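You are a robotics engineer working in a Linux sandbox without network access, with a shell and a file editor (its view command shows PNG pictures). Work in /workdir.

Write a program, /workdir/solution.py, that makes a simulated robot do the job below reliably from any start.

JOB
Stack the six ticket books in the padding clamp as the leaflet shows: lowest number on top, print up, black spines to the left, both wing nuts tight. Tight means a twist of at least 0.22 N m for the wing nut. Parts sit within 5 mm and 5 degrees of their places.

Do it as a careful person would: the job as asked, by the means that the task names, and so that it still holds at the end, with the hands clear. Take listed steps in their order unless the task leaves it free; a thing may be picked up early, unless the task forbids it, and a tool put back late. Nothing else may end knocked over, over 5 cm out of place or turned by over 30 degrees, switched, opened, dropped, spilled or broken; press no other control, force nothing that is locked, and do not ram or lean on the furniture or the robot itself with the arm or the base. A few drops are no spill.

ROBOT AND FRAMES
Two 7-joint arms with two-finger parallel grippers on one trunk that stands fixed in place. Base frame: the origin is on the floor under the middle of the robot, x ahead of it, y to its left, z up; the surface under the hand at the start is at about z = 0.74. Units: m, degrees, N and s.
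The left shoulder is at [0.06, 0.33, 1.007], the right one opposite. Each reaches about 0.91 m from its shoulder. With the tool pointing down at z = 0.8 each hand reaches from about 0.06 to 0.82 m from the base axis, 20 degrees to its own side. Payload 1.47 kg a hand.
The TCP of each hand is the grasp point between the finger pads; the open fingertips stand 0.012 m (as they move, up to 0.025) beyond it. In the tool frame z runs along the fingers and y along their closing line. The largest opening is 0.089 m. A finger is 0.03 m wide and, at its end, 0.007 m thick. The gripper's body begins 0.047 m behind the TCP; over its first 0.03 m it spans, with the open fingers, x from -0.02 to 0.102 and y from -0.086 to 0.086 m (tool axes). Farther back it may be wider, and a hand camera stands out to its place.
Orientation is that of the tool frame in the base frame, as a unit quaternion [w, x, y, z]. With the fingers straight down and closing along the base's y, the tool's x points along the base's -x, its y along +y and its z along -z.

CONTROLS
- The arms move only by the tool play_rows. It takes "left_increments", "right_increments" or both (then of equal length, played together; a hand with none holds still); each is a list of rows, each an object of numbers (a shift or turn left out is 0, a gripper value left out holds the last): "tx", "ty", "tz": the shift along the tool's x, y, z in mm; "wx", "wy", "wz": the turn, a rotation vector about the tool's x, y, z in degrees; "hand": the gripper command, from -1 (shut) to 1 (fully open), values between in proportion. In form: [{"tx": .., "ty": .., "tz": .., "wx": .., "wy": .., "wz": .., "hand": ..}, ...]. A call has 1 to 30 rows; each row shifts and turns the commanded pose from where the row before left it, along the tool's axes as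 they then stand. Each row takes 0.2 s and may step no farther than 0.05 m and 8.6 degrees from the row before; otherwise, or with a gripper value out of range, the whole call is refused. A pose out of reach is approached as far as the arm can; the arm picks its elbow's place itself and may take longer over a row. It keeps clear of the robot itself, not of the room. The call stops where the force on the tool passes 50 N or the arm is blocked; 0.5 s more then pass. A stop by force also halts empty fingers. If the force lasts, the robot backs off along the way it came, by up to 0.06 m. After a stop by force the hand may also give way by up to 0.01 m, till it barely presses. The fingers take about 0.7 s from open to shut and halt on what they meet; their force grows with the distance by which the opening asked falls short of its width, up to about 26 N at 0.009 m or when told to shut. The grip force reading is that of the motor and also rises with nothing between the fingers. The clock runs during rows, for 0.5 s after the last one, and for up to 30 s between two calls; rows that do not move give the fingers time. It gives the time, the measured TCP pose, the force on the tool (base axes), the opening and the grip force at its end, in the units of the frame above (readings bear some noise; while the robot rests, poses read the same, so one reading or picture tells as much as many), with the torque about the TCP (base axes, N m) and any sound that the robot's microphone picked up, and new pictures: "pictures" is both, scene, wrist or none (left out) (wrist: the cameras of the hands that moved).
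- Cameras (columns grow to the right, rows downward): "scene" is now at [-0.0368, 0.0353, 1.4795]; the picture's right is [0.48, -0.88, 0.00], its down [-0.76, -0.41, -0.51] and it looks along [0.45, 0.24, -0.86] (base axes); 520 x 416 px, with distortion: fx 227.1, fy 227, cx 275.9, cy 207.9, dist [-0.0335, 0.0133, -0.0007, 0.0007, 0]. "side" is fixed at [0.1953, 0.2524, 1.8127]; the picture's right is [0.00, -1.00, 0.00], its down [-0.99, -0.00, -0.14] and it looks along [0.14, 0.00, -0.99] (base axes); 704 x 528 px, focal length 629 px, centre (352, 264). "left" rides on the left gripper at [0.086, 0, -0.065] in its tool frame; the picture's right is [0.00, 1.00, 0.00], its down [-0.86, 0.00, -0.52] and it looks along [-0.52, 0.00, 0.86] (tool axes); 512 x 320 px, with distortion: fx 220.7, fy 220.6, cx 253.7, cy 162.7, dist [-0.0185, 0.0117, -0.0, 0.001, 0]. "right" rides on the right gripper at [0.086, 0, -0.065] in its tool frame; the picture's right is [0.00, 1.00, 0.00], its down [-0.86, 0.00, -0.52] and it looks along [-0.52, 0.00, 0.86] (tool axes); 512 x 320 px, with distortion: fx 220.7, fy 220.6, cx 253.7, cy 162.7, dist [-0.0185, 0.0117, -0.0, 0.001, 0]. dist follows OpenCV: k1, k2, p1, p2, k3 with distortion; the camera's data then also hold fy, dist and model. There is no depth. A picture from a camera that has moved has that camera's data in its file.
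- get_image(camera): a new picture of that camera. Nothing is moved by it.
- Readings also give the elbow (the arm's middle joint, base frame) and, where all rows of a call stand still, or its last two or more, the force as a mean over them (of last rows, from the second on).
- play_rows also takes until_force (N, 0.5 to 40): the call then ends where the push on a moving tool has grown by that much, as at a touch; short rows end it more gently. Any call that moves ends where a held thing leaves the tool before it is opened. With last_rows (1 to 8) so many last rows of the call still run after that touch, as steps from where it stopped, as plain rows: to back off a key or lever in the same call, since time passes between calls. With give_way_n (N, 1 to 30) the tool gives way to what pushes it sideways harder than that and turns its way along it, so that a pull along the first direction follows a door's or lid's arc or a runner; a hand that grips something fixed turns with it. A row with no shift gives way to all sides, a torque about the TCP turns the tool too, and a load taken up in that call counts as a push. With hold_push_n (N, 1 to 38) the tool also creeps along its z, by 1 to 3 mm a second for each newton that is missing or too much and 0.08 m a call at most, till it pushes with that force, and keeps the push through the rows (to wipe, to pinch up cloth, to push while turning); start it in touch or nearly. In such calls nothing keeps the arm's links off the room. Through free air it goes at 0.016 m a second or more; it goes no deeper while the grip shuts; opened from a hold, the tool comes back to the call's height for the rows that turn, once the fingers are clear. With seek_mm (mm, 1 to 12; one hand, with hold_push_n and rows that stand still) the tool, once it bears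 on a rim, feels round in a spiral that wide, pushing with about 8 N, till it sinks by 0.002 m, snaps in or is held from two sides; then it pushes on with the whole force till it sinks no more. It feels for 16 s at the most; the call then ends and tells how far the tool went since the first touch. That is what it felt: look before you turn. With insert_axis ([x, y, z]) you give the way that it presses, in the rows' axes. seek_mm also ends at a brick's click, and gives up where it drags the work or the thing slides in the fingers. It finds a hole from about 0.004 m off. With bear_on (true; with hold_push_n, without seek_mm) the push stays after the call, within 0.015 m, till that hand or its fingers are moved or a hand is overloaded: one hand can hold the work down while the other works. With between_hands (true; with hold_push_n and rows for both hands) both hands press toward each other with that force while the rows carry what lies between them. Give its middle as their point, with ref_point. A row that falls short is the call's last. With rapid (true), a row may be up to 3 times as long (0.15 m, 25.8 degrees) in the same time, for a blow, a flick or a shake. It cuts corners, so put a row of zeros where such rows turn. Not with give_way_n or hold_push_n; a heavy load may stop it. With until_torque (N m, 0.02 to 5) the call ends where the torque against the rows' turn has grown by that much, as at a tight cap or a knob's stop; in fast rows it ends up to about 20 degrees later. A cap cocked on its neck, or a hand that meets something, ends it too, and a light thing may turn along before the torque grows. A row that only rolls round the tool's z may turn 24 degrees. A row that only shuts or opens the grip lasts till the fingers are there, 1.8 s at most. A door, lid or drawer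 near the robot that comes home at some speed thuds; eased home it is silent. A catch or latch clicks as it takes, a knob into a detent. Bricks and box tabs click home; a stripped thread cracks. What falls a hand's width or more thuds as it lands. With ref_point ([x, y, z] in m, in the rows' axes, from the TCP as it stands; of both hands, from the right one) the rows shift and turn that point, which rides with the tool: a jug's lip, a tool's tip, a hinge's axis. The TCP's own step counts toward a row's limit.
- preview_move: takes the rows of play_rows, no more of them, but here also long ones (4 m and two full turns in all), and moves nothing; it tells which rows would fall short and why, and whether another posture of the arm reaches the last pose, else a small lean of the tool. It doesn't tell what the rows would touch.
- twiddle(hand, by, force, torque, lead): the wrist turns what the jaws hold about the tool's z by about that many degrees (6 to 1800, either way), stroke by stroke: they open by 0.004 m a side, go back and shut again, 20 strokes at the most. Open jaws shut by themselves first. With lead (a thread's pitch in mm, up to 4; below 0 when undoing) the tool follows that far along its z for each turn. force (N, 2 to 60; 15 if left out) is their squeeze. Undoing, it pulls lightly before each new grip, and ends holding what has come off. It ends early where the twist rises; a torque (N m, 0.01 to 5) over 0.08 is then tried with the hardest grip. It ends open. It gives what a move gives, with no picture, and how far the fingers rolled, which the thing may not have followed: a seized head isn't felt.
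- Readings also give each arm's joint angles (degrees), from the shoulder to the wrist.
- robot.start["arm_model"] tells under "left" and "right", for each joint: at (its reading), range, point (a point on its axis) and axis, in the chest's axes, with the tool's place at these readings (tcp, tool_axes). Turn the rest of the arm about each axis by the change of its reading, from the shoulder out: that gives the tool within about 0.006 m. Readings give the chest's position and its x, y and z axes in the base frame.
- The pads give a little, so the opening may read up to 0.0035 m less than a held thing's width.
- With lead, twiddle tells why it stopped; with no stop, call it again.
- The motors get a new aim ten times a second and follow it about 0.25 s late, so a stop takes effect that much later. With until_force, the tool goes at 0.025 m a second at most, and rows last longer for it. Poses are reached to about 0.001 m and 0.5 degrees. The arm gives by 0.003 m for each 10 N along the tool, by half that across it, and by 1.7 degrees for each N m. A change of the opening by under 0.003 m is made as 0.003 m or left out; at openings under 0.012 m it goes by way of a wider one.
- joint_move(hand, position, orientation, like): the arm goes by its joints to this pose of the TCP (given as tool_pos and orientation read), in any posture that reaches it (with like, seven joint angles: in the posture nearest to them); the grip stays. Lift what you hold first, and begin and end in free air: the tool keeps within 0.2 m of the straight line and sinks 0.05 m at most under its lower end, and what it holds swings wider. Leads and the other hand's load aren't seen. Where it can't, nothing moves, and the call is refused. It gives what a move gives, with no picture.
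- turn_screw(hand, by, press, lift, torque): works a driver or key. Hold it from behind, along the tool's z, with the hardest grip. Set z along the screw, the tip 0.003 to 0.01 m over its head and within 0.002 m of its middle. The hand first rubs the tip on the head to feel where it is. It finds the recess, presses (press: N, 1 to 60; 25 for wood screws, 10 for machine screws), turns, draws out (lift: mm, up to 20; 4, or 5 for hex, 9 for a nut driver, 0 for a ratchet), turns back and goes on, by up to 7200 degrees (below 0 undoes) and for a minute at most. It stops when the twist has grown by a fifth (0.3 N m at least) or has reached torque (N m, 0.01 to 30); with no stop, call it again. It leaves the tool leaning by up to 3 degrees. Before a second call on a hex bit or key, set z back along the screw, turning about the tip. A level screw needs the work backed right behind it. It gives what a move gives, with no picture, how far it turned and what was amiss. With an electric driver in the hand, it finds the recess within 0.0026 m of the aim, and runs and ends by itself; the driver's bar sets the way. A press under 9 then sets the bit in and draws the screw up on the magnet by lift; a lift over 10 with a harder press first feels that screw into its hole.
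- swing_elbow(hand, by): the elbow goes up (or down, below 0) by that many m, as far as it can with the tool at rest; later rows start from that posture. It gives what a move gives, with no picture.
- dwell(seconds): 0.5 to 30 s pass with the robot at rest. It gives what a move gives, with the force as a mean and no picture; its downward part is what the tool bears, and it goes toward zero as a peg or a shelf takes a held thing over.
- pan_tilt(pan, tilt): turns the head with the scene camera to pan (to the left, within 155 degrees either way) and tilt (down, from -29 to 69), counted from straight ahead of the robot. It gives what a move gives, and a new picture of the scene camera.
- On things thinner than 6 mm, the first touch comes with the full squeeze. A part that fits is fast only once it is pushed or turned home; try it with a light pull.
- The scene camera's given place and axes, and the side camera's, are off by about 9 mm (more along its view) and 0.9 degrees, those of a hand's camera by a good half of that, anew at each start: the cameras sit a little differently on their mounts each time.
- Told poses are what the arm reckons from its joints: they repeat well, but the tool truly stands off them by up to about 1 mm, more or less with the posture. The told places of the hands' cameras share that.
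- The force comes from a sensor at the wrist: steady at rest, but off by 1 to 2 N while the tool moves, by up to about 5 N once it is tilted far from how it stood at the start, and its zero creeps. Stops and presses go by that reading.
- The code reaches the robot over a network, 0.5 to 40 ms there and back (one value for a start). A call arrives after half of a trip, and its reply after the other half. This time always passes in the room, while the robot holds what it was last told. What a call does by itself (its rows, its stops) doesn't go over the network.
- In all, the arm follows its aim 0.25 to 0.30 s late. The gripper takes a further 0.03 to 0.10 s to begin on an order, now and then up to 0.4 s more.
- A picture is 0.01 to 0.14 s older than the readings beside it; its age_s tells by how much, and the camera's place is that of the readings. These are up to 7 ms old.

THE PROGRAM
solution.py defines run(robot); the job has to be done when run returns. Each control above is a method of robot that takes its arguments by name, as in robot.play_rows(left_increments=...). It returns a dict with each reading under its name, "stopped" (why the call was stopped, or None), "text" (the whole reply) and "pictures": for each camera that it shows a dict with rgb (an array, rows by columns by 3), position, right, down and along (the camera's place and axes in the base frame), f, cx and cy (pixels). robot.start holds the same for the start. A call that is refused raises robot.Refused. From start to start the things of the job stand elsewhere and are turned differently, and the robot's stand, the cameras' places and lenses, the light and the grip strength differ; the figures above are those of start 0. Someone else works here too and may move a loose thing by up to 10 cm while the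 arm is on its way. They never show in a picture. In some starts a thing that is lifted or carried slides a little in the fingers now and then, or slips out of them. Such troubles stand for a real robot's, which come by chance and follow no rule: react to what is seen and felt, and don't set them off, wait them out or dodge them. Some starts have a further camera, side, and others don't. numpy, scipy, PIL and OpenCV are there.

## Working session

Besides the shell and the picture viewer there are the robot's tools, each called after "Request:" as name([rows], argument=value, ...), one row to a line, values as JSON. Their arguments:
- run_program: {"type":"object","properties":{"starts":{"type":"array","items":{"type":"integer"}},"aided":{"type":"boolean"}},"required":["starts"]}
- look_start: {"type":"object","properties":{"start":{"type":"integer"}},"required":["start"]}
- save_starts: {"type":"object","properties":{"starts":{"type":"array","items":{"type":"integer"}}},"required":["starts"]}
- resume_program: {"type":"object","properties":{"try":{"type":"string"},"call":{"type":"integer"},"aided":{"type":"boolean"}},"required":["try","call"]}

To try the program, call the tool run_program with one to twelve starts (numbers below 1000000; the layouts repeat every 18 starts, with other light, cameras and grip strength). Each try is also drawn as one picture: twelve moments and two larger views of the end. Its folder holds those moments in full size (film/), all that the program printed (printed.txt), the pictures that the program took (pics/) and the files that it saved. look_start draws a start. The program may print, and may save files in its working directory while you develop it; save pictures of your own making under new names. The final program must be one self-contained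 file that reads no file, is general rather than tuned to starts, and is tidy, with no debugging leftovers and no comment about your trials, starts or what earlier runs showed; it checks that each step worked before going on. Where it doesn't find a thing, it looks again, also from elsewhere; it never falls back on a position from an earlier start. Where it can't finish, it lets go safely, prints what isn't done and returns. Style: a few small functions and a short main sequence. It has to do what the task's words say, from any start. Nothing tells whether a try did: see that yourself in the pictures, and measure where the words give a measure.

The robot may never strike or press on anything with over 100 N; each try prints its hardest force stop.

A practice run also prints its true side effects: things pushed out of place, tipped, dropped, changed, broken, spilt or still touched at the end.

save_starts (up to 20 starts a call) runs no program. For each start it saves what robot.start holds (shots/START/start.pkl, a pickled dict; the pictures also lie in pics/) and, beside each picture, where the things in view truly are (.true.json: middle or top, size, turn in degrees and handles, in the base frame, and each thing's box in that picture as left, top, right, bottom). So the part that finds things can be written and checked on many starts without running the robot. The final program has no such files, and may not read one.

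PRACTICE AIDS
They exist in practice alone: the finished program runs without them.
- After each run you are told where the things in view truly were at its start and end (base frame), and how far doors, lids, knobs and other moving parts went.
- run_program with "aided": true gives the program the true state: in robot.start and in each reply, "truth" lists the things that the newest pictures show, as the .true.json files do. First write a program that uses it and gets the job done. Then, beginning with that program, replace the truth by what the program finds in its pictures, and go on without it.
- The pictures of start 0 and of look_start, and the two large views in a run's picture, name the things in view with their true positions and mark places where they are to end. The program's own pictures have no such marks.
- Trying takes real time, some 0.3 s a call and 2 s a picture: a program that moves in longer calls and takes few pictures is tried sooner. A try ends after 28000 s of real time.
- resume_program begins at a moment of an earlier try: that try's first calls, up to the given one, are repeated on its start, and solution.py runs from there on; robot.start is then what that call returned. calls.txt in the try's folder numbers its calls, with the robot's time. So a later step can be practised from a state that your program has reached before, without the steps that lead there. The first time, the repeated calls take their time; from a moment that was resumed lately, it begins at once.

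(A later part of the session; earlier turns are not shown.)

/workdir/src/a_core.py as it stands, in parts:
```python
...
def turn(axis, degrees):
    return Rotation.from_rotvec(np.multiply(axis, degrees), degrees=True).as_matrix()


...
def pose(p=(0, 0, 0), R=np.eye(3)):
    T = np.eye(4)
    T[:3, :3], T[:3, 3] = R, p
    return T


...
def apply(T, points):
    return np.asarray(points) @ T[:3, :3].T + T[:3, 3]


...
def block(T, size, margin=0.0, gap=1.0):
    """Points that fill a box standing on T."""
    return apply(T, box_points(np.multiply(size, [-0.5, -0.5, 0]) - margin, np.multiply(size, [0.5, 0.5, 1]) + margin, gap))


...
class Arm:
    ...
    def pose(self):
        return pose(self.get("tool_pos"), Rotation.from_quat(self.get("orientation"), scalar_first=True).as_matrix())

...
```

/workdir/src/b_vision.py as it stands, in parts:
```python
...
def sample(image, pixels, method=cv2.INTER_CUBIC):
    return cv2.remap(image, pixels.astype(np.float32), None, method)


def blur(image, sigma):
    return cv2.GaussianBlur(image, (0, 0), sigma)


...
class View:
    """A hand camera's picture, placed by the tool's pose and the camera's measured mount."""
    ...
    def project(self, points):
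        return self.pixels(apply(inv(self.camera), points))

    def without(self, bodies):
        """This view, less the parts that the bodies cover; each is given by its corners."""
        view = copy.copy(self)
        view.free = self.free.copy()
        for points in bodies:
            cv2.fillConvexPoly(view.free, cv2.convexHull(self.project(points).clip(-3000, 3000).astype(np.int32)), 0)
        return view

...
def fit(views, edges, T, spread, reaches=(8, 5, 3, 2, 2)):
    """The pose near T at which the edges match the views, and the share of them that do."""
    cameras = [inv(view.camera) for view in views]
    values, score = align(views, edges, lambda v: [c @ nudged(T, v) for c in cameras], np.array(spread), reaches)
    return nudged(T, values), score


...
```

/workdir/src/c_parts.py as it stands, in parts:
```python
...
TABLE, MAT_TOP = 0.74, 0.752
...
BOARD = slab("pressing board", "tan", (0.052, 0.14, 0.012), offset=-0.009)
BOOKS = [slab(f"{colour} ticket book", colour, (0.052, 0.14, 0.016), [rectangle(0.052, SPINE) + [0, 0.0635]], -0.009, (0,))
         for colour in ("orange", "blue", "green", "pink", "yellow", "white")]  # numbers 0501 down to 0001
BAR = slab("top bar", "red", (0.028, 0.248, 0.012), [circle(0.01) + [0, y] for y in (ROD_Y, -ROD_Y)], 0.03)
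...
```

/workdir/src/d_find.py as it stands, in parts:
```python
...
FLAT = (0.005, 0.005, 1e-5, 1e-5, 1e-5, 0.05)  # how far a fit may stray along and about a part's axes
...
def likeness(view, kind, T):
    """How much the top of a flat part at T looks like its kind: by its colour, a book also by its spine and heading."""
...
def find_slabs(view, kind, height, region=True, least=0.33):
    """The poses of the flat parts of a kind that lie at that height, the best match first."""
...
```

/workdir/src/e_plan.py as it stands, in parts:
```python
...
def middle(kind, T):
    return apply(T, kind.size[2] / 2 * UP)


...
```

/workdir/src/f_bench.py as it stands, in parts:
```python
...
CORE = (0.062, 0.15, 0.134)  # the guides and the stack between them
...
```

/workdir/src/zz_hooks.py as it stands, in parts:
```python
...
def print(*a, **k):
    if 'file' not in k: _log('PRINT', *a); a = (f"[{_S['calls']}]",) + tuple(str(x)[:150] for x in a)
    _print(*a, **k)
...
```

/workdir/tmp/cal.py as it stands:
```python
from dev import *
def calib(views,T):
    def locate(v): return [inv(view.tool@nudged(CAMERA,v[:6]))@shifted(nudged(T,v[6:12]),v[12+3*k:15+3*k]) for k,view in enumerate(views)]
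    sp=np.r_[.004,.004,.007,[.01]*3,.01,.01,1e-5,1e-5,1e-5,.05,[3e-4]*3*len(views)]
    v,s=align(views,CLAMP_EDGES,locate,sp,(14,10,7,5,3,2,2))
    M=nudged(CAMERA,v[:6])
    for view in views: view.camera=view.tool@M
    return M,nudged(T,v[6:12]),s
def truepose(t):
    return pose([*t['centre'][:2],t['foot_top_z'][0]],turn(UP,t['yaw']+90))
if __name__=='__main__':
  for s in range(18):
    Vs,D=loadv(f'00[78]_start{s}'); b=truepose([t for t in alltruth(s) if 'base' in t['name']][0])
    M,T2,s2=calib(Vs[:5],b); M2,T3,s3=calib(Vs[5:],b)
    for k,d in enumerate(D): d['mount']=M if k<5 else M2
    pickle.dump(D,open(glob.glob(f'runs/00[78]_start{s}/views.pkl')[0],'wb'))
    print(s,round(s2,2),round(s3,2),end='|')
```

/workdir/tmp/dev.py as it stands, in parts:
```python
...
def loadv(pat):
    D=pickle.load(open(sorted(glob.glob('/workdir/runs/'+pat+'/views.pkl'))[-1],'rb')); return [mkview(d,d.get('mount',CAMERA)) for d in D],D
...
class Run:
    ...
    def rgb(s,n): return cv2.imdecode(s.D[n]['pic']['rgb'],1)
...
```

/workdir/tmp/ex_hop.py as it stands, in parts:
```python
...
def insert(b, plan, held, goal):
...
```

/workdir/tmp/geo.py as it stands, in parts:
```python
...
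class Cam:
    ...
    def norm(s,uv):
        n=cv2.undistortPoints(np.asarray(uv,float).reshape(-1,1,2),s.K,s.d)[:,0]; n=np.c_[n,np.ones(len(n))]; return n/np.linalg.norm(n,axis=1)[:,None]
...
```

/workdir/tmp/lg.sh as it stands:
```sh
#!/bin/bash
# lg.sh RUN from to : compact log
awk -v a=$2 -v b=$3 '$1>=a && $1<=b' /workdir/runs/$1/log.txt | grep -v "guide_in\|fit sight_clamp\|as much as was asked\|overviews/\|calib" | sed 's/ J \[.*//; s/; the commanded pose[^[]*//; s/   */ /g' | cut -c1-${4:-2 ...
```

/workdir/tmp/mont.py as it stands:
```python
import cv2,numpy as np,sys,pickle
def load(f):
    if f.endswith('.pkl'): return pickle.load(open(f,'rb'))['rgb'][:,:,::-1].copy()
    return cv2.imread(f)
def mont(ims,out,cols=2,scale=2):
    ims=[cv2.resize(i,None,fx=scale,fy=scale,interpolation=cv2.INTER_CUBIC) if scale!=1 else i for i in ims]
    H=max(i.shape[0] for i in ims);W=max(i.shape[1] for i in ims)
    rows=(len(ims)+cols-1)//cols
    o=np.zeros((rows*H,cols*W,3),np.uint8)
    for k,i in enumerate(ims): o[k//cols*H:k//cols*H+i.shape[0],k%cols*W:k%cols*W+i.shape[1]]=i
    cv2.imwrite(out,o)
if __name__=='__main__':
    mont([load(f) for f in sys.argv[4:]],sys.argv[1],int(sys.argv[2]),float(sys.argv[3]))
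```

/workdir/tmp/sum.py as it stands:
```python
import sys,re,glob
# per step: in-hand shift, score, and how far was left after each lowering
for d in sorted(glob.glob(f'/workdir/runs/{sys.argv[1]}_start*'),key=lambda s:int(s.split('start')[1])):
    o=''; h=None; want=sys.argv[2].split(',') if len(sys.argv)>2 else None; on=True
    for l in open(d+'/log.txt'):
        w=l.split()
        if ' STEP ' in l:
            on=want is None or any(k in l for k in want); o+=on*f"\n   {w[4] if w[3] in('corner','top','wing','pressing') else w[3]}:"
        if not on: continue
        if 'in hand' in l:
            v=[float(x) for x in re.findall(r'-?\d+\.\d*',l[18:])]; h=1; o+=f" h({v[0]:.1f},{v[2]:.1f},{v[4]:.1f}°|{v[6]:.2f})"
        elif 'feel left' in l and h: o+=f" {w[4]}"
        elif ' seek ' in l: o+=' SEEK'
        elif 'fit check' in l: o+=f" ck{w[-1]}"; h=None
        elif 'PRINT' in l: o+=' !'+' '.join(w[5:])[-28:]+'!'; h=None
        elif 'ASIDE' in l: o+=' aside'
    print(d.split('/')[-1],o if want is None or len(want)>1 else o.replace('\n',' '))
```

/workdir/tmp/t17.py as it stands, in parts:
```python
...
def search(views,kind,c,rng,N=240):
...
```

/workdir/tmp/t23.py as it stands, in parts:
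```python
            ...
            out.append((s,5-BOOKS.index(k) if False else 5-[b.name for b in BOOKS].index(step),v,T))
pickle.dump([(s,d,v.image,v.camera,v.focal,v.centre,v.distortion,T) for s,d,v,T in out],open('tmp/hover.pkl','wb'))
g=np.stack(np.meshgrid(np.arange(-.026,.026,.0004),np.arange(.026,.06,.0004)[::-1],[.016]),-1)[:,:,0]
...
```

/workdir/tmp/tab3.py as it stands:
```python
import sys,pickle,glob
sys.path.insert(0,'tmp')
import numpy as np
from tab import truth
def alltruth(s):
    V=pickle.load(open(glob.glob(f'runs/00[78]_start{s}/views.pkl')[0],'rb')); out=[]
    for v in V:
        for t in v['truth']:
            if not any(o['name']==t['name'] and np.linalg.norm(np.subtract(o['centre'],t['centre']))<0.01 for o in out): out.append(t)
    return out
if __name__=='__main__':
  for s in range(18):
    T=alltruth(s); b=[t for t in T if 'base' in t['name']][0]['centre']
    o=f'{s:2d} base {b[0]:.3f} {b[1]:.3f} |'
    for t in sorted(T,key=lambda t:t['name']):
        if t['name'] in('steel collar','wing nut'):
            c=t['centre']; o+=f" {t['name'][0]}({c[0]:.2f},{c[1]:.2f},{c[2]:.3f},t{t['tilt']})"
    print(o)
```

View /workdir/tmp/a.png

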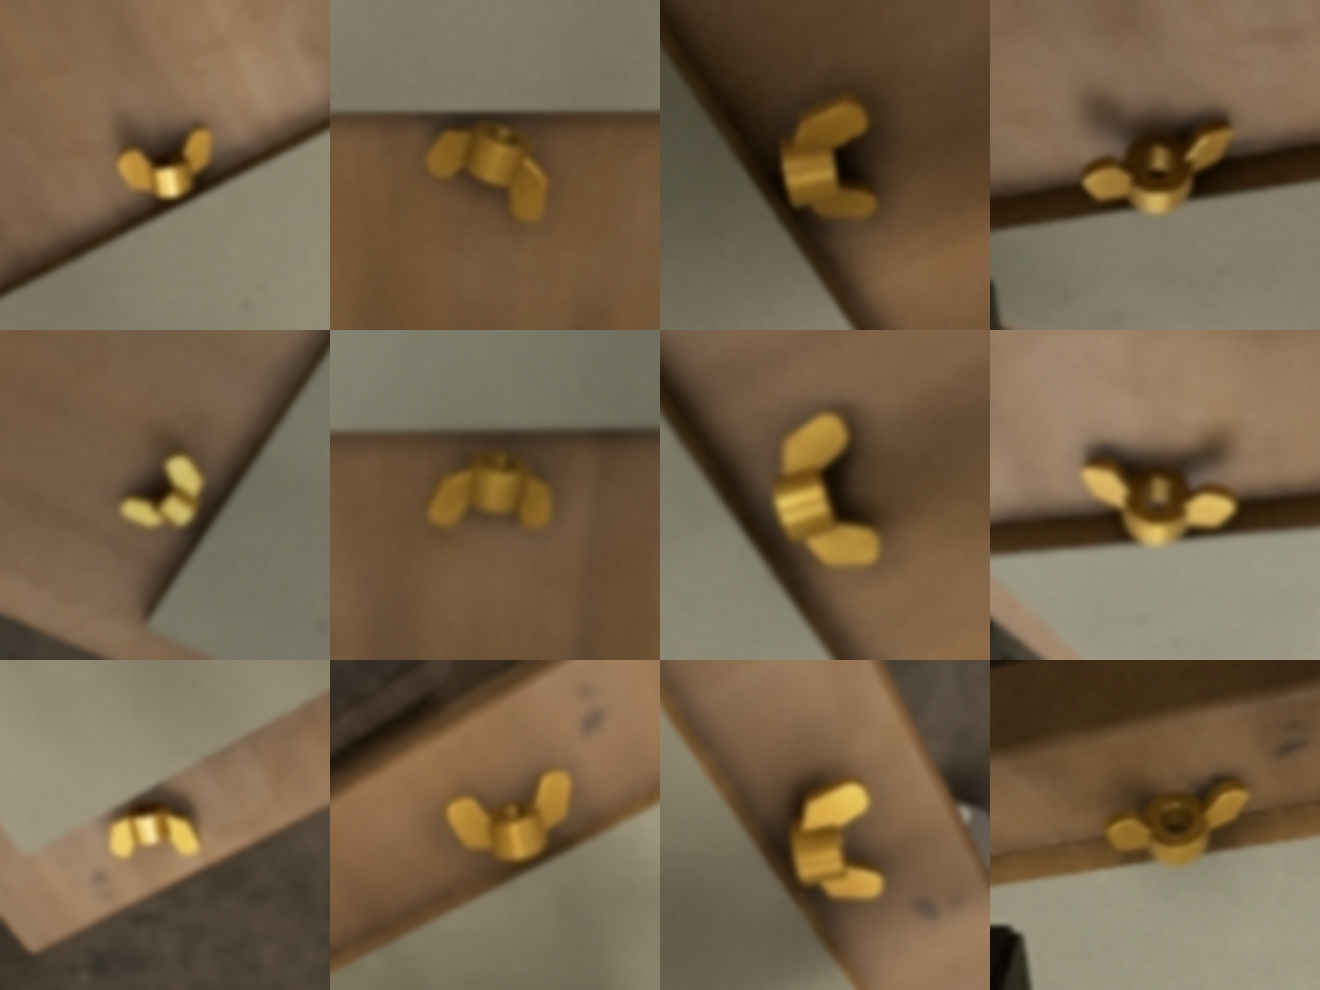

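```bash
cd /workdir && for s in 0 1 2 11; do echo == $s; n=$(grep "STEP collar" runs/023_start$s/log.txt | awk '{print $1}'); m=$(grep "STEP wing" runs/023_start$s/log.txt | awk '{print $1}'); bash tmp/lg.sh 023_start$s $n $m 170 | grep -v "views_around\| items \|install left\|install right\|roll\|wind\|tighten\|fit check\|in hand\| seek \|STOP\|STEP" | awk '/fit take/{c++; if(c%2) next} {print}' | sed 's/F \[.*//; s/cost//; s/ at (.*) tool/ tool/' ; done
```

```text
== 0
 330 676.5 attitude collar (512.2 602.8 751.1 y-91.4 t0.1) 0.87
 332 676.5 plan collar left  0.04 tool (517.0 594.0 776.2 y-61.4 t180.0) w0.024 -> (0.0 -108.0 154.0 y-60.0 t0.0)
 336 688.5 fit take (512.1 602.8 751.0 y-91.3 t0.0) 0.87
 338 693.3 feel left 0.2 [516.6 593.9 776.3] 
 339 694.4 grip 0.0 
 339 694.4 PRINT Trying again: the fingers missed the collar
 349 716.3 attitude collar (449.0 581.3 750.7 y94.0 t0.6) 0.88
 351 716.3 plan collar left  0.06 tool (443.4 589.7 775.8 y124.0 t180.0) w0.024 -> (0.0 108.0 154.0 y0.0 t0.0)
 355 728.5 fit take (448.9 581.4 750.6 y93.5 t0.0) 0.85
 357 733.3 feel left 0.9 [443.9 589.6 776.7] 
 358 734.4 grip 0.0236 
 362 743.2 feel left 1.2 [374.7 351.8 931.1] 
 374 766.1 attitude collar (253.2 91.5 747.0 y100.9 t43.2) 0.83
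 376 774.1 plan collar right  6.47 tool (240.4 91.6 776.6 y179.9 t180.0) w0.024 -> ASIDE
 378 780.6 fit take (253.2 92.4 747.0 y101.8 t42.8) 0.93
 380 785.6 feel left -0.2 [241.1 93.1 776.6] 
 381 786.8 grip 0.0232 
 384 799.0 feel left 0.3 [367.3 38.7 781.7] 
 396 826.4 attitude collar (379.6 38.2 750.8 y36.1 t1.8) 0.88
 398 826.4 plan collar right  0.06 tool (371.4 32.4 776.6 y36.1 t180.0) w0.024 -> (0.0 -108.0 154.0 y60.0 t0.0)
 402 836.9 fit take (378.5 38.5 751.3 y35.9 t0.0) 0.89
 404 841.7 feel left -0.7 [370.4 33.1 776.4] 
 405 842.6 grip 0.0236 
 409 849.5 feel left 1.4 [362.3 123.2 930.4] 
== 1
 294 559.7 attitude collar (507.4 478.9 750.6 y43.7 t0.7) 0.89
 296 559.7 plan collar left  0.05 tool (502.6 487.7 776.6 y-61.3 t180.0) w0.024 -> (0.0 -108.0 154.0 y60.0 t0.0)
 300 571.2 fit take (507.3 479.2 750.9 y45.6 t0.0) 0.88
 302 576.2 feel left -0.4 [503. 487.3 776.5] 
 303 577.1 grip 0.0241 
 307 583.8 feel left 21.1 [411.9 38.9 950.6] 
 320 614.5 attitude collar (691.2 -295.9 747.1 y8.9 t77.2) 0.40
 327 631.4 attitude collar (209.3 -254.0 756.7 y144.8 t64.6) 0.35
 334 650.0 attitude collar (270.9 -2.6 727.5 y-88.6 t79.2) 0.58
 335 650.0 plan collar left  78563.94 tool (257.0 -2.9 764.6 y-178.6 t180.0) w0.024 -> ASIDE
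 337 655.3 fit take (271.0 -1.8 727.9 y-88.9 t79.2) 0.21
 337 655.3 PRINT Trying again: the collar is not where it was
 348 682.4 attitude collar (649.6 -295.1 746.9 y-0.4 t76.8) 0.40
 354 699.8 attitude collar (556.9 -180.7 753.0 y-40.9 t1.0) 0.86
 356 699.8 plan collar right  0.62 tool (548.6 -186.3 778.1 y34.1 t180.0) w0.024 -> (0.0 108.0 154.0 y0.0 t0.0)
 360 711.2 fit take (556.8 -180.8 753.0 y-41.8 t0.0) 0.82
 362 716.0 feel left -0.4 [ 548.4 -185.3 777.8] 
 363 716.9 grip 0.0241 
 367 723.5 feel left 21.1 [414.2 240.5 950.7] 
== 2
 288 581.9 attitude collar (267.0 235.3 752.3 y37.2 t0.6) 0.91
 291 589.1 plan collar right  0.11 tool (263.1 226.1 777.4 y67.2 t180.0) w0.024 -> (0.0 -108.0 154.0 y0.0 t0.0)
 295 596.9 fit take (267.0 234.8 752.5 y36.6 t0.0) 0.90
 297 602.0 feel left -0.8 [262.7 226.1 776.8] 
 298 603.2 grip 0.0232 
 302 608.7 feel left 20.9 [359.6 27.5 952.9] 
 316 641.0 attitude collar (631.2 -295.0 751.1 y177.3 t78.5) 0.40
 323 662.1 attitude collar (615.3 244.5 740.2 y67.4 t69.5) 0.68
 324 662.1 plan collar left  3.34 tool (601.9 241.6 764.6 y-166.4 t180.0) w0.024 -> ASIDE
 326 671.0 fit take (615.8 245.1 738.4 y76.0 t74.7) 0.23
 326 671.0 PRINT Trying again: the collar is not where it was
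 337 698.3 attitude collar (635.9 -295.0 751.9 y-167.9 t79.5) 0.45
 343 716.5 attitude collar (572.8 -179.8 747.6 y56.8 t37.1) 0.90
 344 716.5 plan collar right  1.79 tool (572.4 -180.0 775.7 y4.5 t150.0) w0.024 -> ASIDE
 346 723.1 fit take (572.0 -179.6 748.1 y56.9 t37.7) 0.92
 348 728.1 feel left 0.4 [ 569.6 -180.2 780.1] 
 349 729.3 grip 0.0 
 349 729.3 PRINT Trying again: the fingers missed the collar
 361 756.2 attitude collar (587.6 -179.8 740.2 y152.6 t0.6) 0.89
 363 756.2 plan collar right  1.17 tool (587.6 -179.8 765.4 y2.6 t180.0) w0.024 -> (0.0 108.0 154.0 y-120.0 t0.0)
 367 768.5 fit take (587.5 -179.8 740.3 y151.0 t0.0) 0.86
 369 773.3 feel left 0.3 [ 587.7 -179.1 765.7] 
 370 774.3 grip 0.0235 
 374 781.0 feel left 20.9 [367.7 249. 949.8] 
== 11
 280 553.0 attitude collar (376.7 -129.9 752.4 y-98.7 t1.3) 0.89
 282 553.0 plan collar left  0.04 tool (370.7 -121.9 777.6 y-53.7 t180.0) w0.024 -> (0.0 -108.0 154.0 y0.0 t0.0)
 286 565.6 fit take (376.6 -129.8 752.6 y-98.5 t0.0) 0.93
 288 570.6 feel left -0.2 [ 369.9 -122.1 777.5] 
 289 571.8 grip 0.0237 
 293 580.6 feel left 2.4 [460. 124.9 933.4] 
 305 604.0 attitude collar (715.7 -218.3 754.4 y-2.3 t82.2) 0.39
 312 624.8 attitude collar (278.1 -92.4 755.3 y70.1 t84.1) 0.31
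 319 645.6 attitude collar (414.0 -160.9 749.3 y162.7 t89.0) 0.57
 321 653.5 plan collar left  72.44 tool (411.8 -168.6 772.9 y-106.2 t165.0) w0.024 -> ASIDE
 323 658.8 fit take (414.0 -160.8 751.1 y163.2 t89.6) 0.44
 325 663.6 feel left -0.6 [ 411.5 -167.3 778.2] 
 326 664.8 grip 0.0156 
 326 664.8 PRINT Trying again: the fingers missed the collar
 336 687.4 attitude collar (441.2 642.4 755.0 y-153.1 t69.0) 0.57
 337 687.4 plan collar left  1.68 tool (439.8 628.8 777.5 y-95.8 t180.0) w0.024 -> ASIDE
 339 695.6 fit take (440.1 642.2 754.3 y-154.4 t69.6) 0.54
 341 700.6 feel left -0.1 [438.4 628.7 776.7] 
 342 701.8 grip 0.0231 
 343 709.1 PRINT Trying again: the left arm was stopped: stopped in row 30 (left hand): the held thing left the tool
 353 730.8 attitude collar (572.9 488.3 753.0 y64.8 t1.2) 0.86
 355 730.8 plan collar left  0.04 tool (579.3 496.0 778.1 y49.8 t180.0) w0.024 -> (0.0 108.0 154.0 y60.0 t0.0)
 359 740.9 fit take (573.3 488.3 753.0 y63.6 t0.0) 0.89
 361 745.9 feel left 0.3 [580. 496.4 778.4] 
 362 747.1 grip 0.0231 
 366 752.2 feel left 22.0 [472.8 355.9 950.8] 
```

```bash
cd /workdir && cat > tmp/t26.py <<'E'
from dev import *
import re
st=pickle.load(open('shots/0/start.pkl','rb')); M=st['arm_model']
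print(M['left']['range'])
def fk(side,J):
    m=M[side]; T=np.eye(4); pts=[]
    for a,p,ax,j in zip(m['at'],m['point'],m['axis'],J):
        pts.append(apply(T,p)+st['chest position']); R=turn(ax,j-a); T=T@pose(np.array(p)-R@p,R)
    return pts
if __name__=='__main__':
  for s in (0,1,2,4,8,9,10,11,17):
    o=[]
    for l in open(f'runs/023_start{s}/log.txt'):
        m=re.search(r'view (\d+) \S+ (left|right) yaw (\S+) lean (\d+) .* J \[(.*)\]',l)
        if m: o.append((int(m[1]),m[2],int(m[4]),fk(m[2],list(map(float,m[5].split()))),m[5],m[3]))
    z=np.array([x[3][3][2] for x in o]); print(s,np.percentile(z,[0,5,25,50,100]),[(x[0],x[1][0],x[2],round(x[3][3][2],2)) for x in o if x[3][3][2]<1.0][:12])
    if s==17:
        for x in o[-16:]: print(x[0],x[1],x[5],x[2],x[3][3],x[3][5],x[4])
E
python tmp/t26.py
```

```text
[[-175.0, 175.0], [-116.0, 118.0], [-175.0, 175.0], [-3.0, 181.0], [-175.0, 175.0], [-95.0, 178.0], [-175.0, 175.0]]
0 [1.07 1.13 1.2  1.26 1.3 ] []
1 [1.13 1.16 1.24 1.29 1.3 ] []
2 [1.14 1.18 1.21 1.27 1.3 ] []
4 [1.01 1.11 1.19 1.24 1.3 ] []
8 [1.08 1.15 1.2  1.27 1.3 ] []
9 [1.1  1.19 1.22 1.3  1.3 ] []
10 [0.98 1.07 1.2  1.25 1.3 ] [(141, 'l', 0, np.float64(0.98))]
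11 [0.96 0.99 1.17 1.23 1.3 ] [(90, 'r', 0, np.float64(0.99)), (93, 'r', 0, np.float64(0.99)), (98, 'l', 0, np.float64(0.98)), (99, 'l', 0, np.float64(0.98)), (102, 'l', 0, np.float64(0.99)), (103, 'l', 0, np.float64(0.98)), (105, 'l', 0, np.float64(1.0)), (116, 'l', 0, np.float64(0.98)), (125, 'r', 60, np.float64(0.96))]
17 [1.13 1.19 1.25 1.28 1.3 ] []
97 left -90 0 [-0.05  0.54  1.18] [0.29 0.52 1.12]  50 -56 -73 144 -56  72 -76
98 left 150 0 [0.06 0.36 1.3 ] [0.31 0.46 1.09]   2 -10 -29 149  -8  40 130
99 left 79 30 [0.21 0.36 1.26] [0.37 0.61 1.08]   4  23 -51 122  34  74  12
100 left -0 28 [-0.07  0.39  1.27] [0.17 0.14 1.33]  30 -38  17 130 -10  68  47
101 left 30 0 [-0.03  0.38  1.29] [0.29 0.49 1.18]  13 -27 -40 143 -19  60  17
102 left -90 0 [-0.07  0.5   1.22] [0.27 0.51 1.11]  39 -48 -67 150 -49  65 -82
103 left 150 0 [0.04 0.34 1.3 ] [0.29 0.45 1.09] -14 -14 -14 154  -5  40 127
104 left -0 28 [-0.13  0.3   1.23] [0.16 0.13 1.32]   0 -49  34 130  13  68  27
105 left 30 0 [0.   0.32 1.3 ] [0.3  0.47 1.18] -19 -21 -10 143  -4  57   4
106 left -90 0 [-0.01  0.37  1.29] [0.27 0.47 1.12]    4  -23  -35  153  -18   48 -106
107 left 150 0 [0.05 0.3  1.3 ] [0.3  0.44 1.09] -42 -14  16 154   6  40 118
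108 left -79 60 [0.21 0.48 1.22] [0.28 0.73 0.98]  -40   35  -24  114   42   94 -168
109 left 0 28 [-0.14  0.14  1.13] [0.15 0.08 1.32] -36 -74  42 126  45  86   0
110 left 30 0 [0.06 0.24 1.29] [0.32 0.45 1.18] -71 -25  39 142  18  60 -14
111 left -90 0 [0.04 0.29 1.3 ] [0.29 0.45 1.12]  -46  -18   17  152    7   46 -125
112 left 150 0 [0.15 0.15 1.22] [0.33 0.42 1.09] -102  -45   75  149   53   60   84
```

```bash
cd /workdir && ls shots/17 shots/17/pics; python - <<'E'
import cv2,glob,numpy as np
ims=[cv2.resize(cv2.imread(glob.glob(f'shots/{s}/pics/*scene.png')[0]),(312,250),interpolation=cv2.INTER_AREA) for s in range(18)]
for s,i in enumerate(ims): cv2.putText(i,str(s),(4,18),0,.6,(0,255,255),2)
ims+= [np.zeros_like(ims[0])]*2
cv2.imwrite('tmp/a.png',np.vstack([np.hstack(ims[i:i+5]) for i in range(0,20,5)]))
E
```

```text
shots/17:
pics
start.pkl

shots/17/pics:
000_left.json
000_left.png
000_left.true.json
000_right.json
000_right.png
000_right.true.json
000_scene.json
000_scene.png
000_scene.true.json
000_side.json
000_side.png
000_side.true.json
```

View /workdir/tmp/a.png

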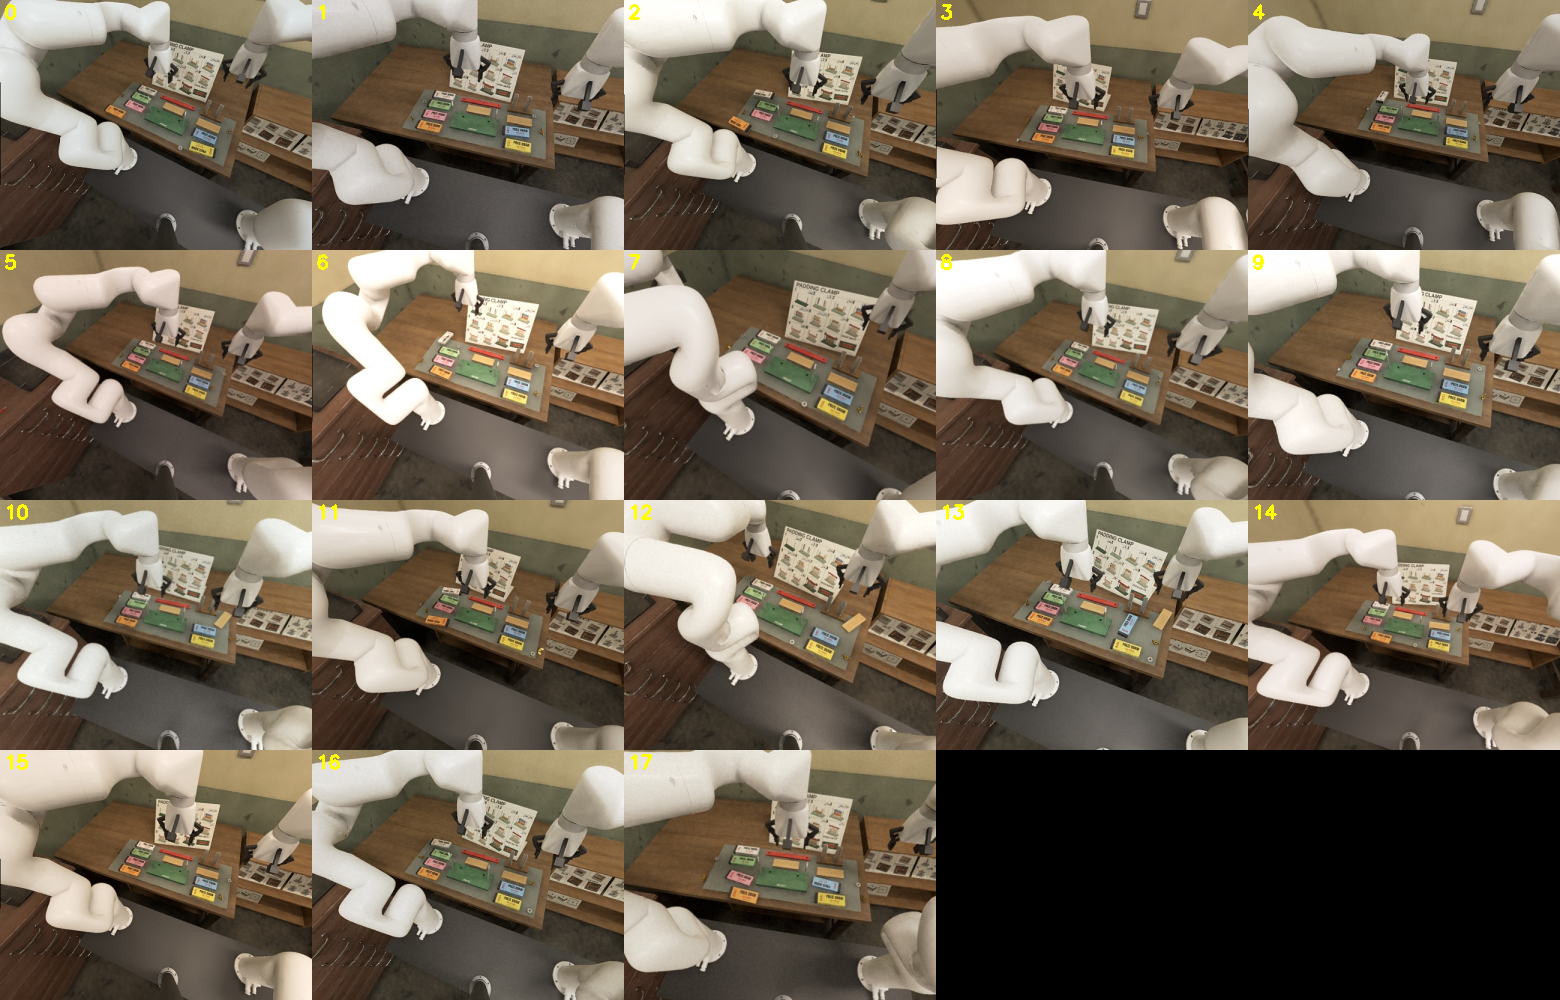

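```bash
cd /workdir && python tmp/sum.py 023 bar | cut -c1-220; n=$(grep "STEP top" runs/023_start2/log.txt | awk '{print $1}'); awk -v a=$n '$1>=a && $1<=a+32' runs/023_start2/log.txt | grep -v "items\|STOP" | sed 's/ J \[.*//; s/   */ /g' | cut -c1-170; cat tmp/ex_short.py
```

```text
023_start0     bar: h(8.9,-0.6,0.0°|0.94) 33.2 h(8.1,-0.1,0.2°|0.93) ! bar has slid in the fingers! h(8.7,-1.0,-0.8°|0.92) 33.9 h(-0.0,0.1,-0.1°|0.95) 33.8 h(8.1,-0.1,0.1°|0.95) ! bar has slid in the fingers! h(-0.0,0.0,
023_start1     bar: h(0.9,-0.3,-0.1°|0.93) 33.2 h(0.0,0.0,0.0°|0.90) 33.5 h(0.0,-0.1,0.0°|0.92) 33.0 h(0.0,0.1,0.3°|0.91) 32.7 h(-0.1,-0.1,-0.4°|0.90) 33.0 !the top bar doesn't go in! h(0.7,0.0,0.0°|0.92) 33.2 h(-0.0,-0.
023_start2     bar: h(0.2,-0.1,0.4°|0.95) 2.4 ck0.88
023_start3 
023_start4     bar: h(0.5,1.1,0.7°|0.91) 3.4 ck0.90
023_start5 
023_start6 
023_start8     bar: h(-0.0,0.8,0.0°|0.93) 2.1 ck0.85
023_start9     bar: h(-0.2,0.5,0.8°|0.96) 3.0 ck0.81
023_start10     bar: h(0.3,1.6,0.4°|0.87) 3.8 ck0.85
023_start11     bar: h(0.3,0.1,0.1°|0.93) 34.7 h(-0.0,0.1,-0.1°|0.95) 35.1 h(0.0,-0.0,0.1°|0.94) 34.9 h(-0.0,-0.1,-0.2°|0.94) 3.3 ck0.82
023_start17     bar: h(0.2,0.2,0.3°|0.88) 2.8 ck0.89
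 261 531.1 view 71 check/install left yaw -90 lean 0 [ 366.3 140.5 1004.9]
 261 531.1 fit check (365.9 140.6 882.0 y0.1 t0.0) 0.87
 261 531.1 STEP top bar
 263 535.4 view 72 overviews/find left yaw 0 lean 28 [ 284.6 139.8 1136.1]
 263 535.4 fit sight_clamp (367.8 140.6 752.0 y0.1 t0.0) 0.78
 265 535.4 plan top bar left cost 0.02 at (530.8 140.9 752.0 y0.1 t0.0) tool (530.8 110.9 778.0 y-89.9 t180.0) w0.028 -> (0.0 0.0 142.0 y0.0 t0.0)
 267 541.8 view 73 install left yaw -90 lean 0 [ 368.4 101.4 1020. ]
 267 541.8 fit sight_clamp (366.9 140.9 752.0 y0.3 t0.0) 0.79
 269 544.9 view 74 take/install left yaw -90 lean 0 [530.3 111. 838.3]
 269 544.9 fit take (531.2 140.8 751.5 y0.2 t0.6) 0.97
 269 544.9 fit take (531.1 140.7 751.5 y0.1 t0.0) 0.89
 271 549.7 feel left -0.5 [531.4 111.1 777. ] F [0.2, -0.3, -0.1]
 272 550.7 grip 0.028 F [0.1, -0.9, -0.1]
 274 553.5 view 75 insert/put/install left yaw -90 lean 0 [367.9 111.4 985.5]
 274 553.5 in hand [ 0.2 -0.2 -0.1] [ 0. 0.4 -0.1] 0.95
 276 559.0 feel left 2.4 [366.3 111.5 919.6] F [0.2, -0.7, -2.3]
 279 561.6 view 76 check/install left yaw -90 lean 0 [ 367.7 140.5 1016.7]
 279 561.6 fit check (366.2 142.7 894.0 y0.2 t0.0) 0.88
 279 561.6 STEP collar
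 281 565.9 view 77 overviews/find left yaw -0 lean 28 [ 284.8 140.1 1136.2]
 281 565.9 fit sight_clamp (367.5 140.4 752.0 y0.1 t0.0) 0.73
 283 568.9 view 78 views_around/spot_small left yaw -30 lean 0 [287.5 217.4 926.6]
 285 573.8 view 79 views_around/spot_small left yaw -150 lean 0 [267.8 232.2 864. ]
 288 581.9 view 80 views_around/spot_small left yaw 60 lean 0 [257. 215.2 836.3]
 288 581.9 attitude collar (267.0 235.3 752.3 y37.2 t0.6) 0.91
 291 589.1 plan collar right cost 0.11 at (266.9 235.3 752.3 y37.2 t0.0) tool (263.1 226.1 777.4 y67.2 t180.0) w0.024 -> (0.0 -108.0 154.0 y0.0 t0.0)
 293 593.6 view 81 install right yaw 30 lean 0 [ 400.6 160.7 1021.7]
 293 593.6 fit sight_clamp (367.5 139.3 752.0 y0.2 t0.0) 0.74
steps = lambda: list(_steps())[:3]
Bench.tighten = lambda b, s: None
```

```bash
cd /workdir && python - <<'E'
import re,glob,collections,numpy as np
S=collections.defaultdict(list); T=collections.defaultdict(list); H=collections.defaultdict(list)
for f in glob.glob('runs/023_start*/log.txt'):
    for l in open(f):
        if ' STEP ' in l: k=l.split('STEP ')[1].split(); k=k[-1]
        if 'fit check' in l: S[k].append(float(l.split()[-1]))
        if 'fit take' in l: T[k].append(float(l.split()[-1]))
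        if 'in hand' in l: H[k].append(float(l.split()[-1]))
for n,D in (('check',S),('take',T),('hand',H)):
    for k,v in D.items(): print(n,k,len(v),np.sort(v)[:7],np.median(v))
E
python tmp/sum.py 023 | grep -A13 "start0\|start4" | cut -c1-250 | grep -v "nut\|collar"
```

```text
check guide 22 [0.64 0.65 0.65 0.67 0.68 0.69 0.74] 0.78
check board 20 [0.77 0.81 0.82 0.82 0.83 0.83 0.83] 0.84
check book 56 [0.62 0.65 0.68 0.71 0.72 0.72 0.73] 0.81
check bar 9 [0.81 0.82 0.85 0.85 0.88 0.88 0.88] 0.88
check collar 17 [0.75 0.76 0.77 0.77 0.8  0.82 0.82] 0.83
check nut 13 [0.71 0.74 0.76 0.77 0.78 0.8  0.8 ] 0.8
take guide 52 [0.21 0.32 0.5  0.55 0.57 0.59 0.59] 0.64
take board 42 [0.03 0.47 0.56 0.59 0.68 0.69 0.7 ] 0.83
take book 130 [0.34 0.44 0.49 0.5  0.56 0.56 0.56] 0.84
take bar 24 [0.79 0.81 0.83 0.84 0.85 0.86 0.87] 0.895
take collar 60 [0.09 0.13 0.15 0.19 0.21 0.23 0.38] 0.835
take nut 44 [0.5  0.52 0.55 0.55 0.55 0.55 0.55] 0.715
hand guide 51 [0.38 0.39 0.43 0.49 0.49 0.5  0.5 ] 0.57
hand board 19 [0.8  0.82 0.85 0.86 0.86 0.88 0.88] 0.88
hand book 65 [0.6  0.66 0.73 0.79 0.83 0.85 0.86] 0.93
hand bar 24 [0.87 0.88 0.88 0.89 0.9  0.9  0.91] 0.93
hand collar 17 [0.73 0.78 0.79 0.79 0.8  0.82 0.82] 0.85
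hand nut 13 [0.42 0.51 0.59 0.59 0.61 0.64 0.65] 0.65
023_start0 
   guide: h(0.6,-0.9,0.1°|0.50) 14.7 h(1.3,-1.4,1.1°|0.52) 16.3 h(-2.6,1.3,-1.7°|0.50) 13.4 h(-0.1,-1.7,-0.0°|0.52) 16.6 h(-2.1,1.3,-1.5°|0.53) 2.2 ck0.82 h(0.5,0.2,0.5°|0.57) 1.5 ck0.69
   board: h(-0.5,-0.3,-0.4°|0.86) 1.6 0.3 ck0.85
   orange: h(0.6,-1.0,0.4°|0.91) 2.4 0.5 ck0.74
   blue: h(12.2,0.2,-0.2°|0.87) !book has slid in the fingers! h(0.2,0.1,-0.2°|0.97) 2.7 0.3 ck0.85
   green: h(0.1,-0.6,-0.2°|0.93) 2.7 ck0.81
   pink: h(-0.5,-0.9,-0.2°|0.94) 2.7 ck0.85
   yellow: h(-0.2,0.5,-0.1°|0.94) 2.7 ck0.82
   white: h(0.0,-1.2,-0.4°|0.96) 2.4 ck0.84
   board: h(0.0,0.1,-0.8°|0.82) 2.2 ck0.83
   bar: h(8.9,-0.6,0.0°|0.94) 33.2 h(8.1,-0.1,0.2°|0.93) ! bar has slid in the fingers! h(8.7,-1.0,-0.8°|0.92) 33.9 h(-0.0,0.1,-0.1°|0.95) 33.8 h(8.1,-0.1,0.1°|0.95) ! bar has slid in the fingers! h(-0.0,0.0,0.2°|0.93) 1.6 ck0.88
--
023_start4 
   guide: h(0.7,-1.2,-0.1°|0.49) 2.2 ck0.64 h(0.5,0.0,0.3°|0.50) 13.6 h(-1.0,2.0,0.6°|0.53) 11.5 h(-0.3,-0.6,-0.5°|0.57) 0.6 ck0.65
   board: h(0.6,-0.7,-0.1°|0.91) 1.8 -0.3 ck0.84
   orange: h(0.1,1.6,-0.1°|0.73) 7.0 h(-9.2,-0.9,-0.2°|0.60) !book has slid in the fingers! h(0.3,-0.5,0.3°|0.88) 3.2 0.2 ck0.78
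   blue: h(-0.2,2.9,-1.8°|0.93) 10.0 h(-0.5,4.6,-2.5°|0.83) 3.1 -0.5 ck0.77
   green: h(-0.5,-2.6,-3.9°|0.66) 9.8 h(1.1,2.6,3.3°|0.93) 3.0 ck0.81
   pink: h(0.2,0.1,-0.2°|0.95) 3.0 ck0.82
   yellow: h(0.0,-0.0,-0.3°|0.96) 10.4 h(-0.3,4.4,-2.5°|0.92) 3.1 ck0.85
   white: h(-1.3,-1.9,-9.4°|0.99) !book has slid in the fingers! h(-1.3,-3.0,-9.4°|0.98) !book has slid in the fingers! aside h(0.4,0.0,-0.2°|0.90) 3.3 ck0.79
   board: h(0.2,-0.3,-0.3°|0.90) 2.7 ck0.87
   bar: h(0.5,1.1,0.7°|0.91) 3.4 ck0.90
023_start5 
```

```bash
cd /workdir && cat > tmp/t27.py <<'E'
from dev import *
import PIL; from PIL import Image, ImageDraw, ImageFont
print(cv2.__version__, PIL.__version__)
D=pickle.load(open('tmp/hover.pkl','rb'))
def mk(d):
    v=View.__new__(View); _,_,v.image,v.camera,v.focal,v.centre,v.distortion,T=d; return v,T
g=np.stack(np.meshgrid(np.arange(-.024,.024,.0005),np.arange(.052,.032,-.0005),[.016]),-1)[:,:,0]
FIG=["01110 11011 11011 11011 11011 11011 01110","00110 11110 00110 00110 00110 00110 11111","01110 11011 00011 00110 01100 11000 11111",
     "01110 11011 00011 00110 00011 11011 01110","00011 00111 01011 10011 11111 00011 00011","11111 11000 11110 00011 00011 11011 01110"]
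def bit(text): return cv2.resize(np.hstack([np.float32([[*r,0] for r in FIG[int(c)].split()]) for c in text])[:,:-1],(70,23),interpolation=cv2.INTER_AREA)
def crop(a):
    x,y,w,h=cv2.boundingRect(a); return cv2.resize(a[y:y+h,x:x+w].astype(np.float32),(70,23),interpolation=cv2.INTER_AREA)
def her(text): return crop(cv2.putText(np.zeros((80,240),np.uint8),text,(5,65),cv2.FONT_HERSHEY_SIMPLEX,2,255,7))
def pil(text):
    im=Image.new('L',(240,90)); ImageDraw.Draw(im).text((5,5),text,255,ImageFont.load_default(60),stroke_width=2); return crop(np.array(im))
ims=[]
for name,f in (('bit',bit),('her',her),('pil',pil)):
    Ts=[blur(np.pad(f(f'0{k}01'),2),1) for k in range(6)]; M=[]; ims.append(np.hstack([t/t.max()*255 for t in Ts]))
    for d in D:
        v,T=mk(d); ink=-sample(v.image[...,1],v.project(apply(T,g))); sc=np.array([cv2.matchTemplate(ink,t,cv2.TM_CCOEFF_NORMED).max() for t in Ts])
        M.append((sc[d[1]]-np.delete(sc,d[1]).max(),sc[d[1]],d[0],d[1]))
    M.sort(); print(name,np.array(M[:6]).round(3).tolist(),np.median(np.array(M),axis=0))
cv2.imwrite('tmp/a.png',cv2.resize(np.vstack(ims),None,fx=2,fy=2))
E
python tmp/t27.py
```

```text
4.12.0 12.3.0
bit [[-0.071, 0.25, 17.0, 5.0], [-0.006, 0.231, 4.0, 0.0], [-0.006, 0.238, 4.0, 0.0], [0.012, 0.862, 2.0, 5.0], [0.017, 0.822, 10.0, 5.0], [0.025, 0.853, 1.0, 5.0]] [0.06 0.87 8.   3.  ]
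her [[-0.108, 0.185, 17.0, 5.0], [0.01, 0.366, 17.0, 5.0], [0.011, 0.642, 11.0, 3.0], [0.013, 0.658, 0.0, 3.0], [0.013, 0.217, 4.0, 0.0], [0.014, 0.632, 8.0, 3.0]] [0.06 0.64 8.   3.  ]
pil [[-0.112, 0.202, 17.0, 5.0], [0.03, 0.657, 10.0, 5.0], [0.031, 0.394, 17.0, 5.0], [0.033, 0.724, 10.0, 3.0], [0.036, 0.231, 4.0, 0.0], [0.036, 0.739, 1.0, 3.0]] [0.06 0.75 8.   3.  ][ WARN:0@1.144] global loadsave.cpp:1063 imwrite_ Unsupported depth image for selected encoder is fallbacked to CV_8U.
```

```bash
cd /workdir && nproc && cat > tmp/t28.py <<'E'
from cal import *
import dev, multiprocessing as mp
soft=float(sys.argv[1]); least=float(sys.argv[2])
if soft: View.painted=lambda self,c: np.exp((self.least_gap-np.maximum(self.gaps[c],self.least_gap))/soft)
def job(a):
    s,n=a; cv2.setNumThreads(1)
    if n is None: v=loadv(f'00[78]_start{s}')[0][0]; gone=0
    else: r=Run(f'023_start{s}'); v=r[n]; gone=sum(st['S']['views']<n for st in r.S)-3
    A=alltruth(s); b=truepose([t for t in A if 'base' in t['name']][0]); v=v.without([block(b,CORE)]); o=[]
    for j,kind in enumerate([BOARD,*BOOKS,BAR]):
        if 0<j<=gone+(s==6): continue
        c=[t for t in A if t['name']==kind.name]; F=find_slabs(v,kind,MAT_TOP,least=least)
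        sc=[fit([v],kind.edges,T,FLAT,(2,))[1]*likeness(v,kind,T) for T in F]
        ok=[min(norm((middle(kind,T)-t['centre'])[:2]) for t in c)<.02 for T in F]
        o.append((s,n,kind.colour,[(round(x,2),k) for x,k in zip(map(float,sc),map(bool,ok))]))
    return o
J=[(s,None) for s in range(18)]+[(6,n) for n in (36,42,43,44,45,46,47)]
for s in (0,1,2,4,8,9,10,11,17):
    r=Run(f'023_start{s}'); J.append((s,min(n for n in r.D if n>r.S[2]['S']['views'])))
R=sum(mp.Pool(8).map(job,J),[])
print('missed',[(s,n,c) for s,n,c,f in R if not f]); print('wrong first',[r for r in R if r[3] and not r[3][0][1]]); print('wrong later',[r for r in R if any(not k for _,k in r[3][1:])]); print('weak',sorted((f[0][0],s,n,c) for s,n,c,f in R if f)[:8])
E
time python tmp/t28.py 0 .33; python tmp/t28.py 0.03 .33
```

```text
2
missed [(6, None, 'yellow'), (6, 36, 'green'), (6, 36, 'yellow'), (6, 42, 'tan'), (6, 42, 'yellow'), (6, 43, 'tan'), (6, 43, 'green'), (6, 44, 'pink'), (6, 44, 'white'), (6, 45, 'yellow'), (6, 45, 'white'), (6, 46, 'tan'), (6, 46, 'yellow'), (6, 46, 'white'), (6, 47, 'tan'), (6, 47, 'green'), (6, 47, 'yellow')]
wrong first [(6, 43, 'blue', [(0.34, False)]), (6, 43, 'yellow', [(0.5, False)]), (6, 43, 'white', [(0.7, False), (0.47, True)]), (6, 47, 'white', [(0.64, False)]), (2, 31, 'tan', [(0.65, False)])]
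wrong later [(2, 31, 'white', [(1.04, True), (0.34, False)])]
missed [(6, None, 'yellow'), (6, 43, 'green'), (6, 44, 'pink'), (6, 44, 'white'), (6, 45, 'yellow'), (6, 45, 'white'), (6, 46, 'white'), (6, 47, 'tan'), (6, 47, 'green'), (6, 47, 'yellow')]
wrong first [(6, 43, 'blue', [(0.54, False)]), (6, 43, 'yellow', [(0.52, False)]), (6, 43, 'white', [(0.84, False), (0.62, True)]), (6, 46, 'yellow', [(0.46, False)]), (6, 47, 'white', [(0.76, False), (0.73, False), (0.7, False)]), (2, 31, 'tan', [(0.68, False)]), (17, 31, 'orange', [(0.58, False), (0.48, True)])]
wrong later [(3, None, 'orange', [(0.88, True), (0.56, False)]), (4, None, 'orange', [(0.96, True), (0.6, False)]), (5, None, 'orange', [(0.87, True), (0.56, False)]), (9, None, 'orange', [(0.88, True), (0.63, False)]), (11, None, 'orange', [(1.02, True), (0.61, False)]), (13, None, 'tan', [(0.91, True), (0.83, True), (0.53, False)]), (15, None, 'orange', [(0.81, True), (0.54, False)]), (6, 36, 'blue', [(1.05, True), (0.47, False)]), (6, 42, 'blue', [(1.05, True), (0.43, False)]), (6, 47, 'white', [(0.76, False), (0.73, False), (0.7, False)]), (1, 29, 'orange', [(0.97, True), (0.68, False)]), (2, 31, 'blue', [(1.06, True), (0.71, False)]), (2, 31, 'white', [(1.07, True), (0.36, False)]), (4, 29, 'orange', [(0.94, True), (0.62, False)]), (9, 28, 'tan', [(0.74, True), (0.43, False)]), (10, 28, 'tan', [(0.76, True), (0.36, False)]), (11, 29, 'orange', [(0.98, True), (0.57, False)])]Traceback (most recent call last):
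  File "/workdir/tmp/t28.py", line 21, in <module>
    print('missed',[(s,n,c) for s,n,c,f in R if not f]); print('wrong first',[r for r in R if r[3] and not r[3][0][1]]); print('wrong later',[r for r in R if any(not k for _,k in r[3][1:])]); print('weak',sorted((f[0][0],s,n,c) for s,n,c,f in R if f)[:8])
                                                                                                                                                                                                             ~~~~~~^^^^^^^^^^^^^^^^^^^^^^^^^^^^^^^^^^^^^^^
TypeError: '<' not supported between instances of 'int' and 'NoneType'

real	0m54.272s
user	1m38.726s
sys	0m4.098s
Traceback (most recent call last):
  File "/workdir/tmp/t28.py", line 21, in <module>
    print('missed',[(s,n,c) for s,n,c,f in R if not f]); print('wrong first',[r for r in R if r[3] and not r[3][0][1]]); print('wrong later',[r for r in R if any(not k for _,k in r[3][1:])]); print('weak',sorted((f[0][0],s,n,c) for s,n,c,f in R if f)[:8])
                                                                                                                                                                                                             ~~~~~~^^^^^^^^^^^^^^^^^^^^^^^^^^^^^^^^^^^^^^^
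TypeError: '<' not supported between instances of 'int' and 'NoneType'
```

```bash
cd /workdir && python - <<'E'
import sys; sys.path.insert(0,'tmp')
from dev import *
r=Run('023_start6'); ims=[r.rgb(n)[:,:,::-1] for n in (42,43,44,46,47)]+[Run('023_start2').rgb(31)[:,:,::-1]]
cv2.imwrite('tmp/a.png',np.vstack([np.hstack(ims[:3]),np.hstack(ims[3:])]))
for n in (42,43,44,46,47):
    v=r[n]; c=np.log(v.image+10); c=np.stack([c[...,0]-c[...,1],c[...,1]-c[...,2],.3*c[...,1]],-1); print(n,(c-v.colours)[0,0])
E
```

```text
42 [0.06 0.15 1.57]
43 [0.06 0.15 1.57]
44 [0.04 0.13 1.55]
46 [0.06 0.15 1.55]
47 [0.06 0.15 1.58]
```

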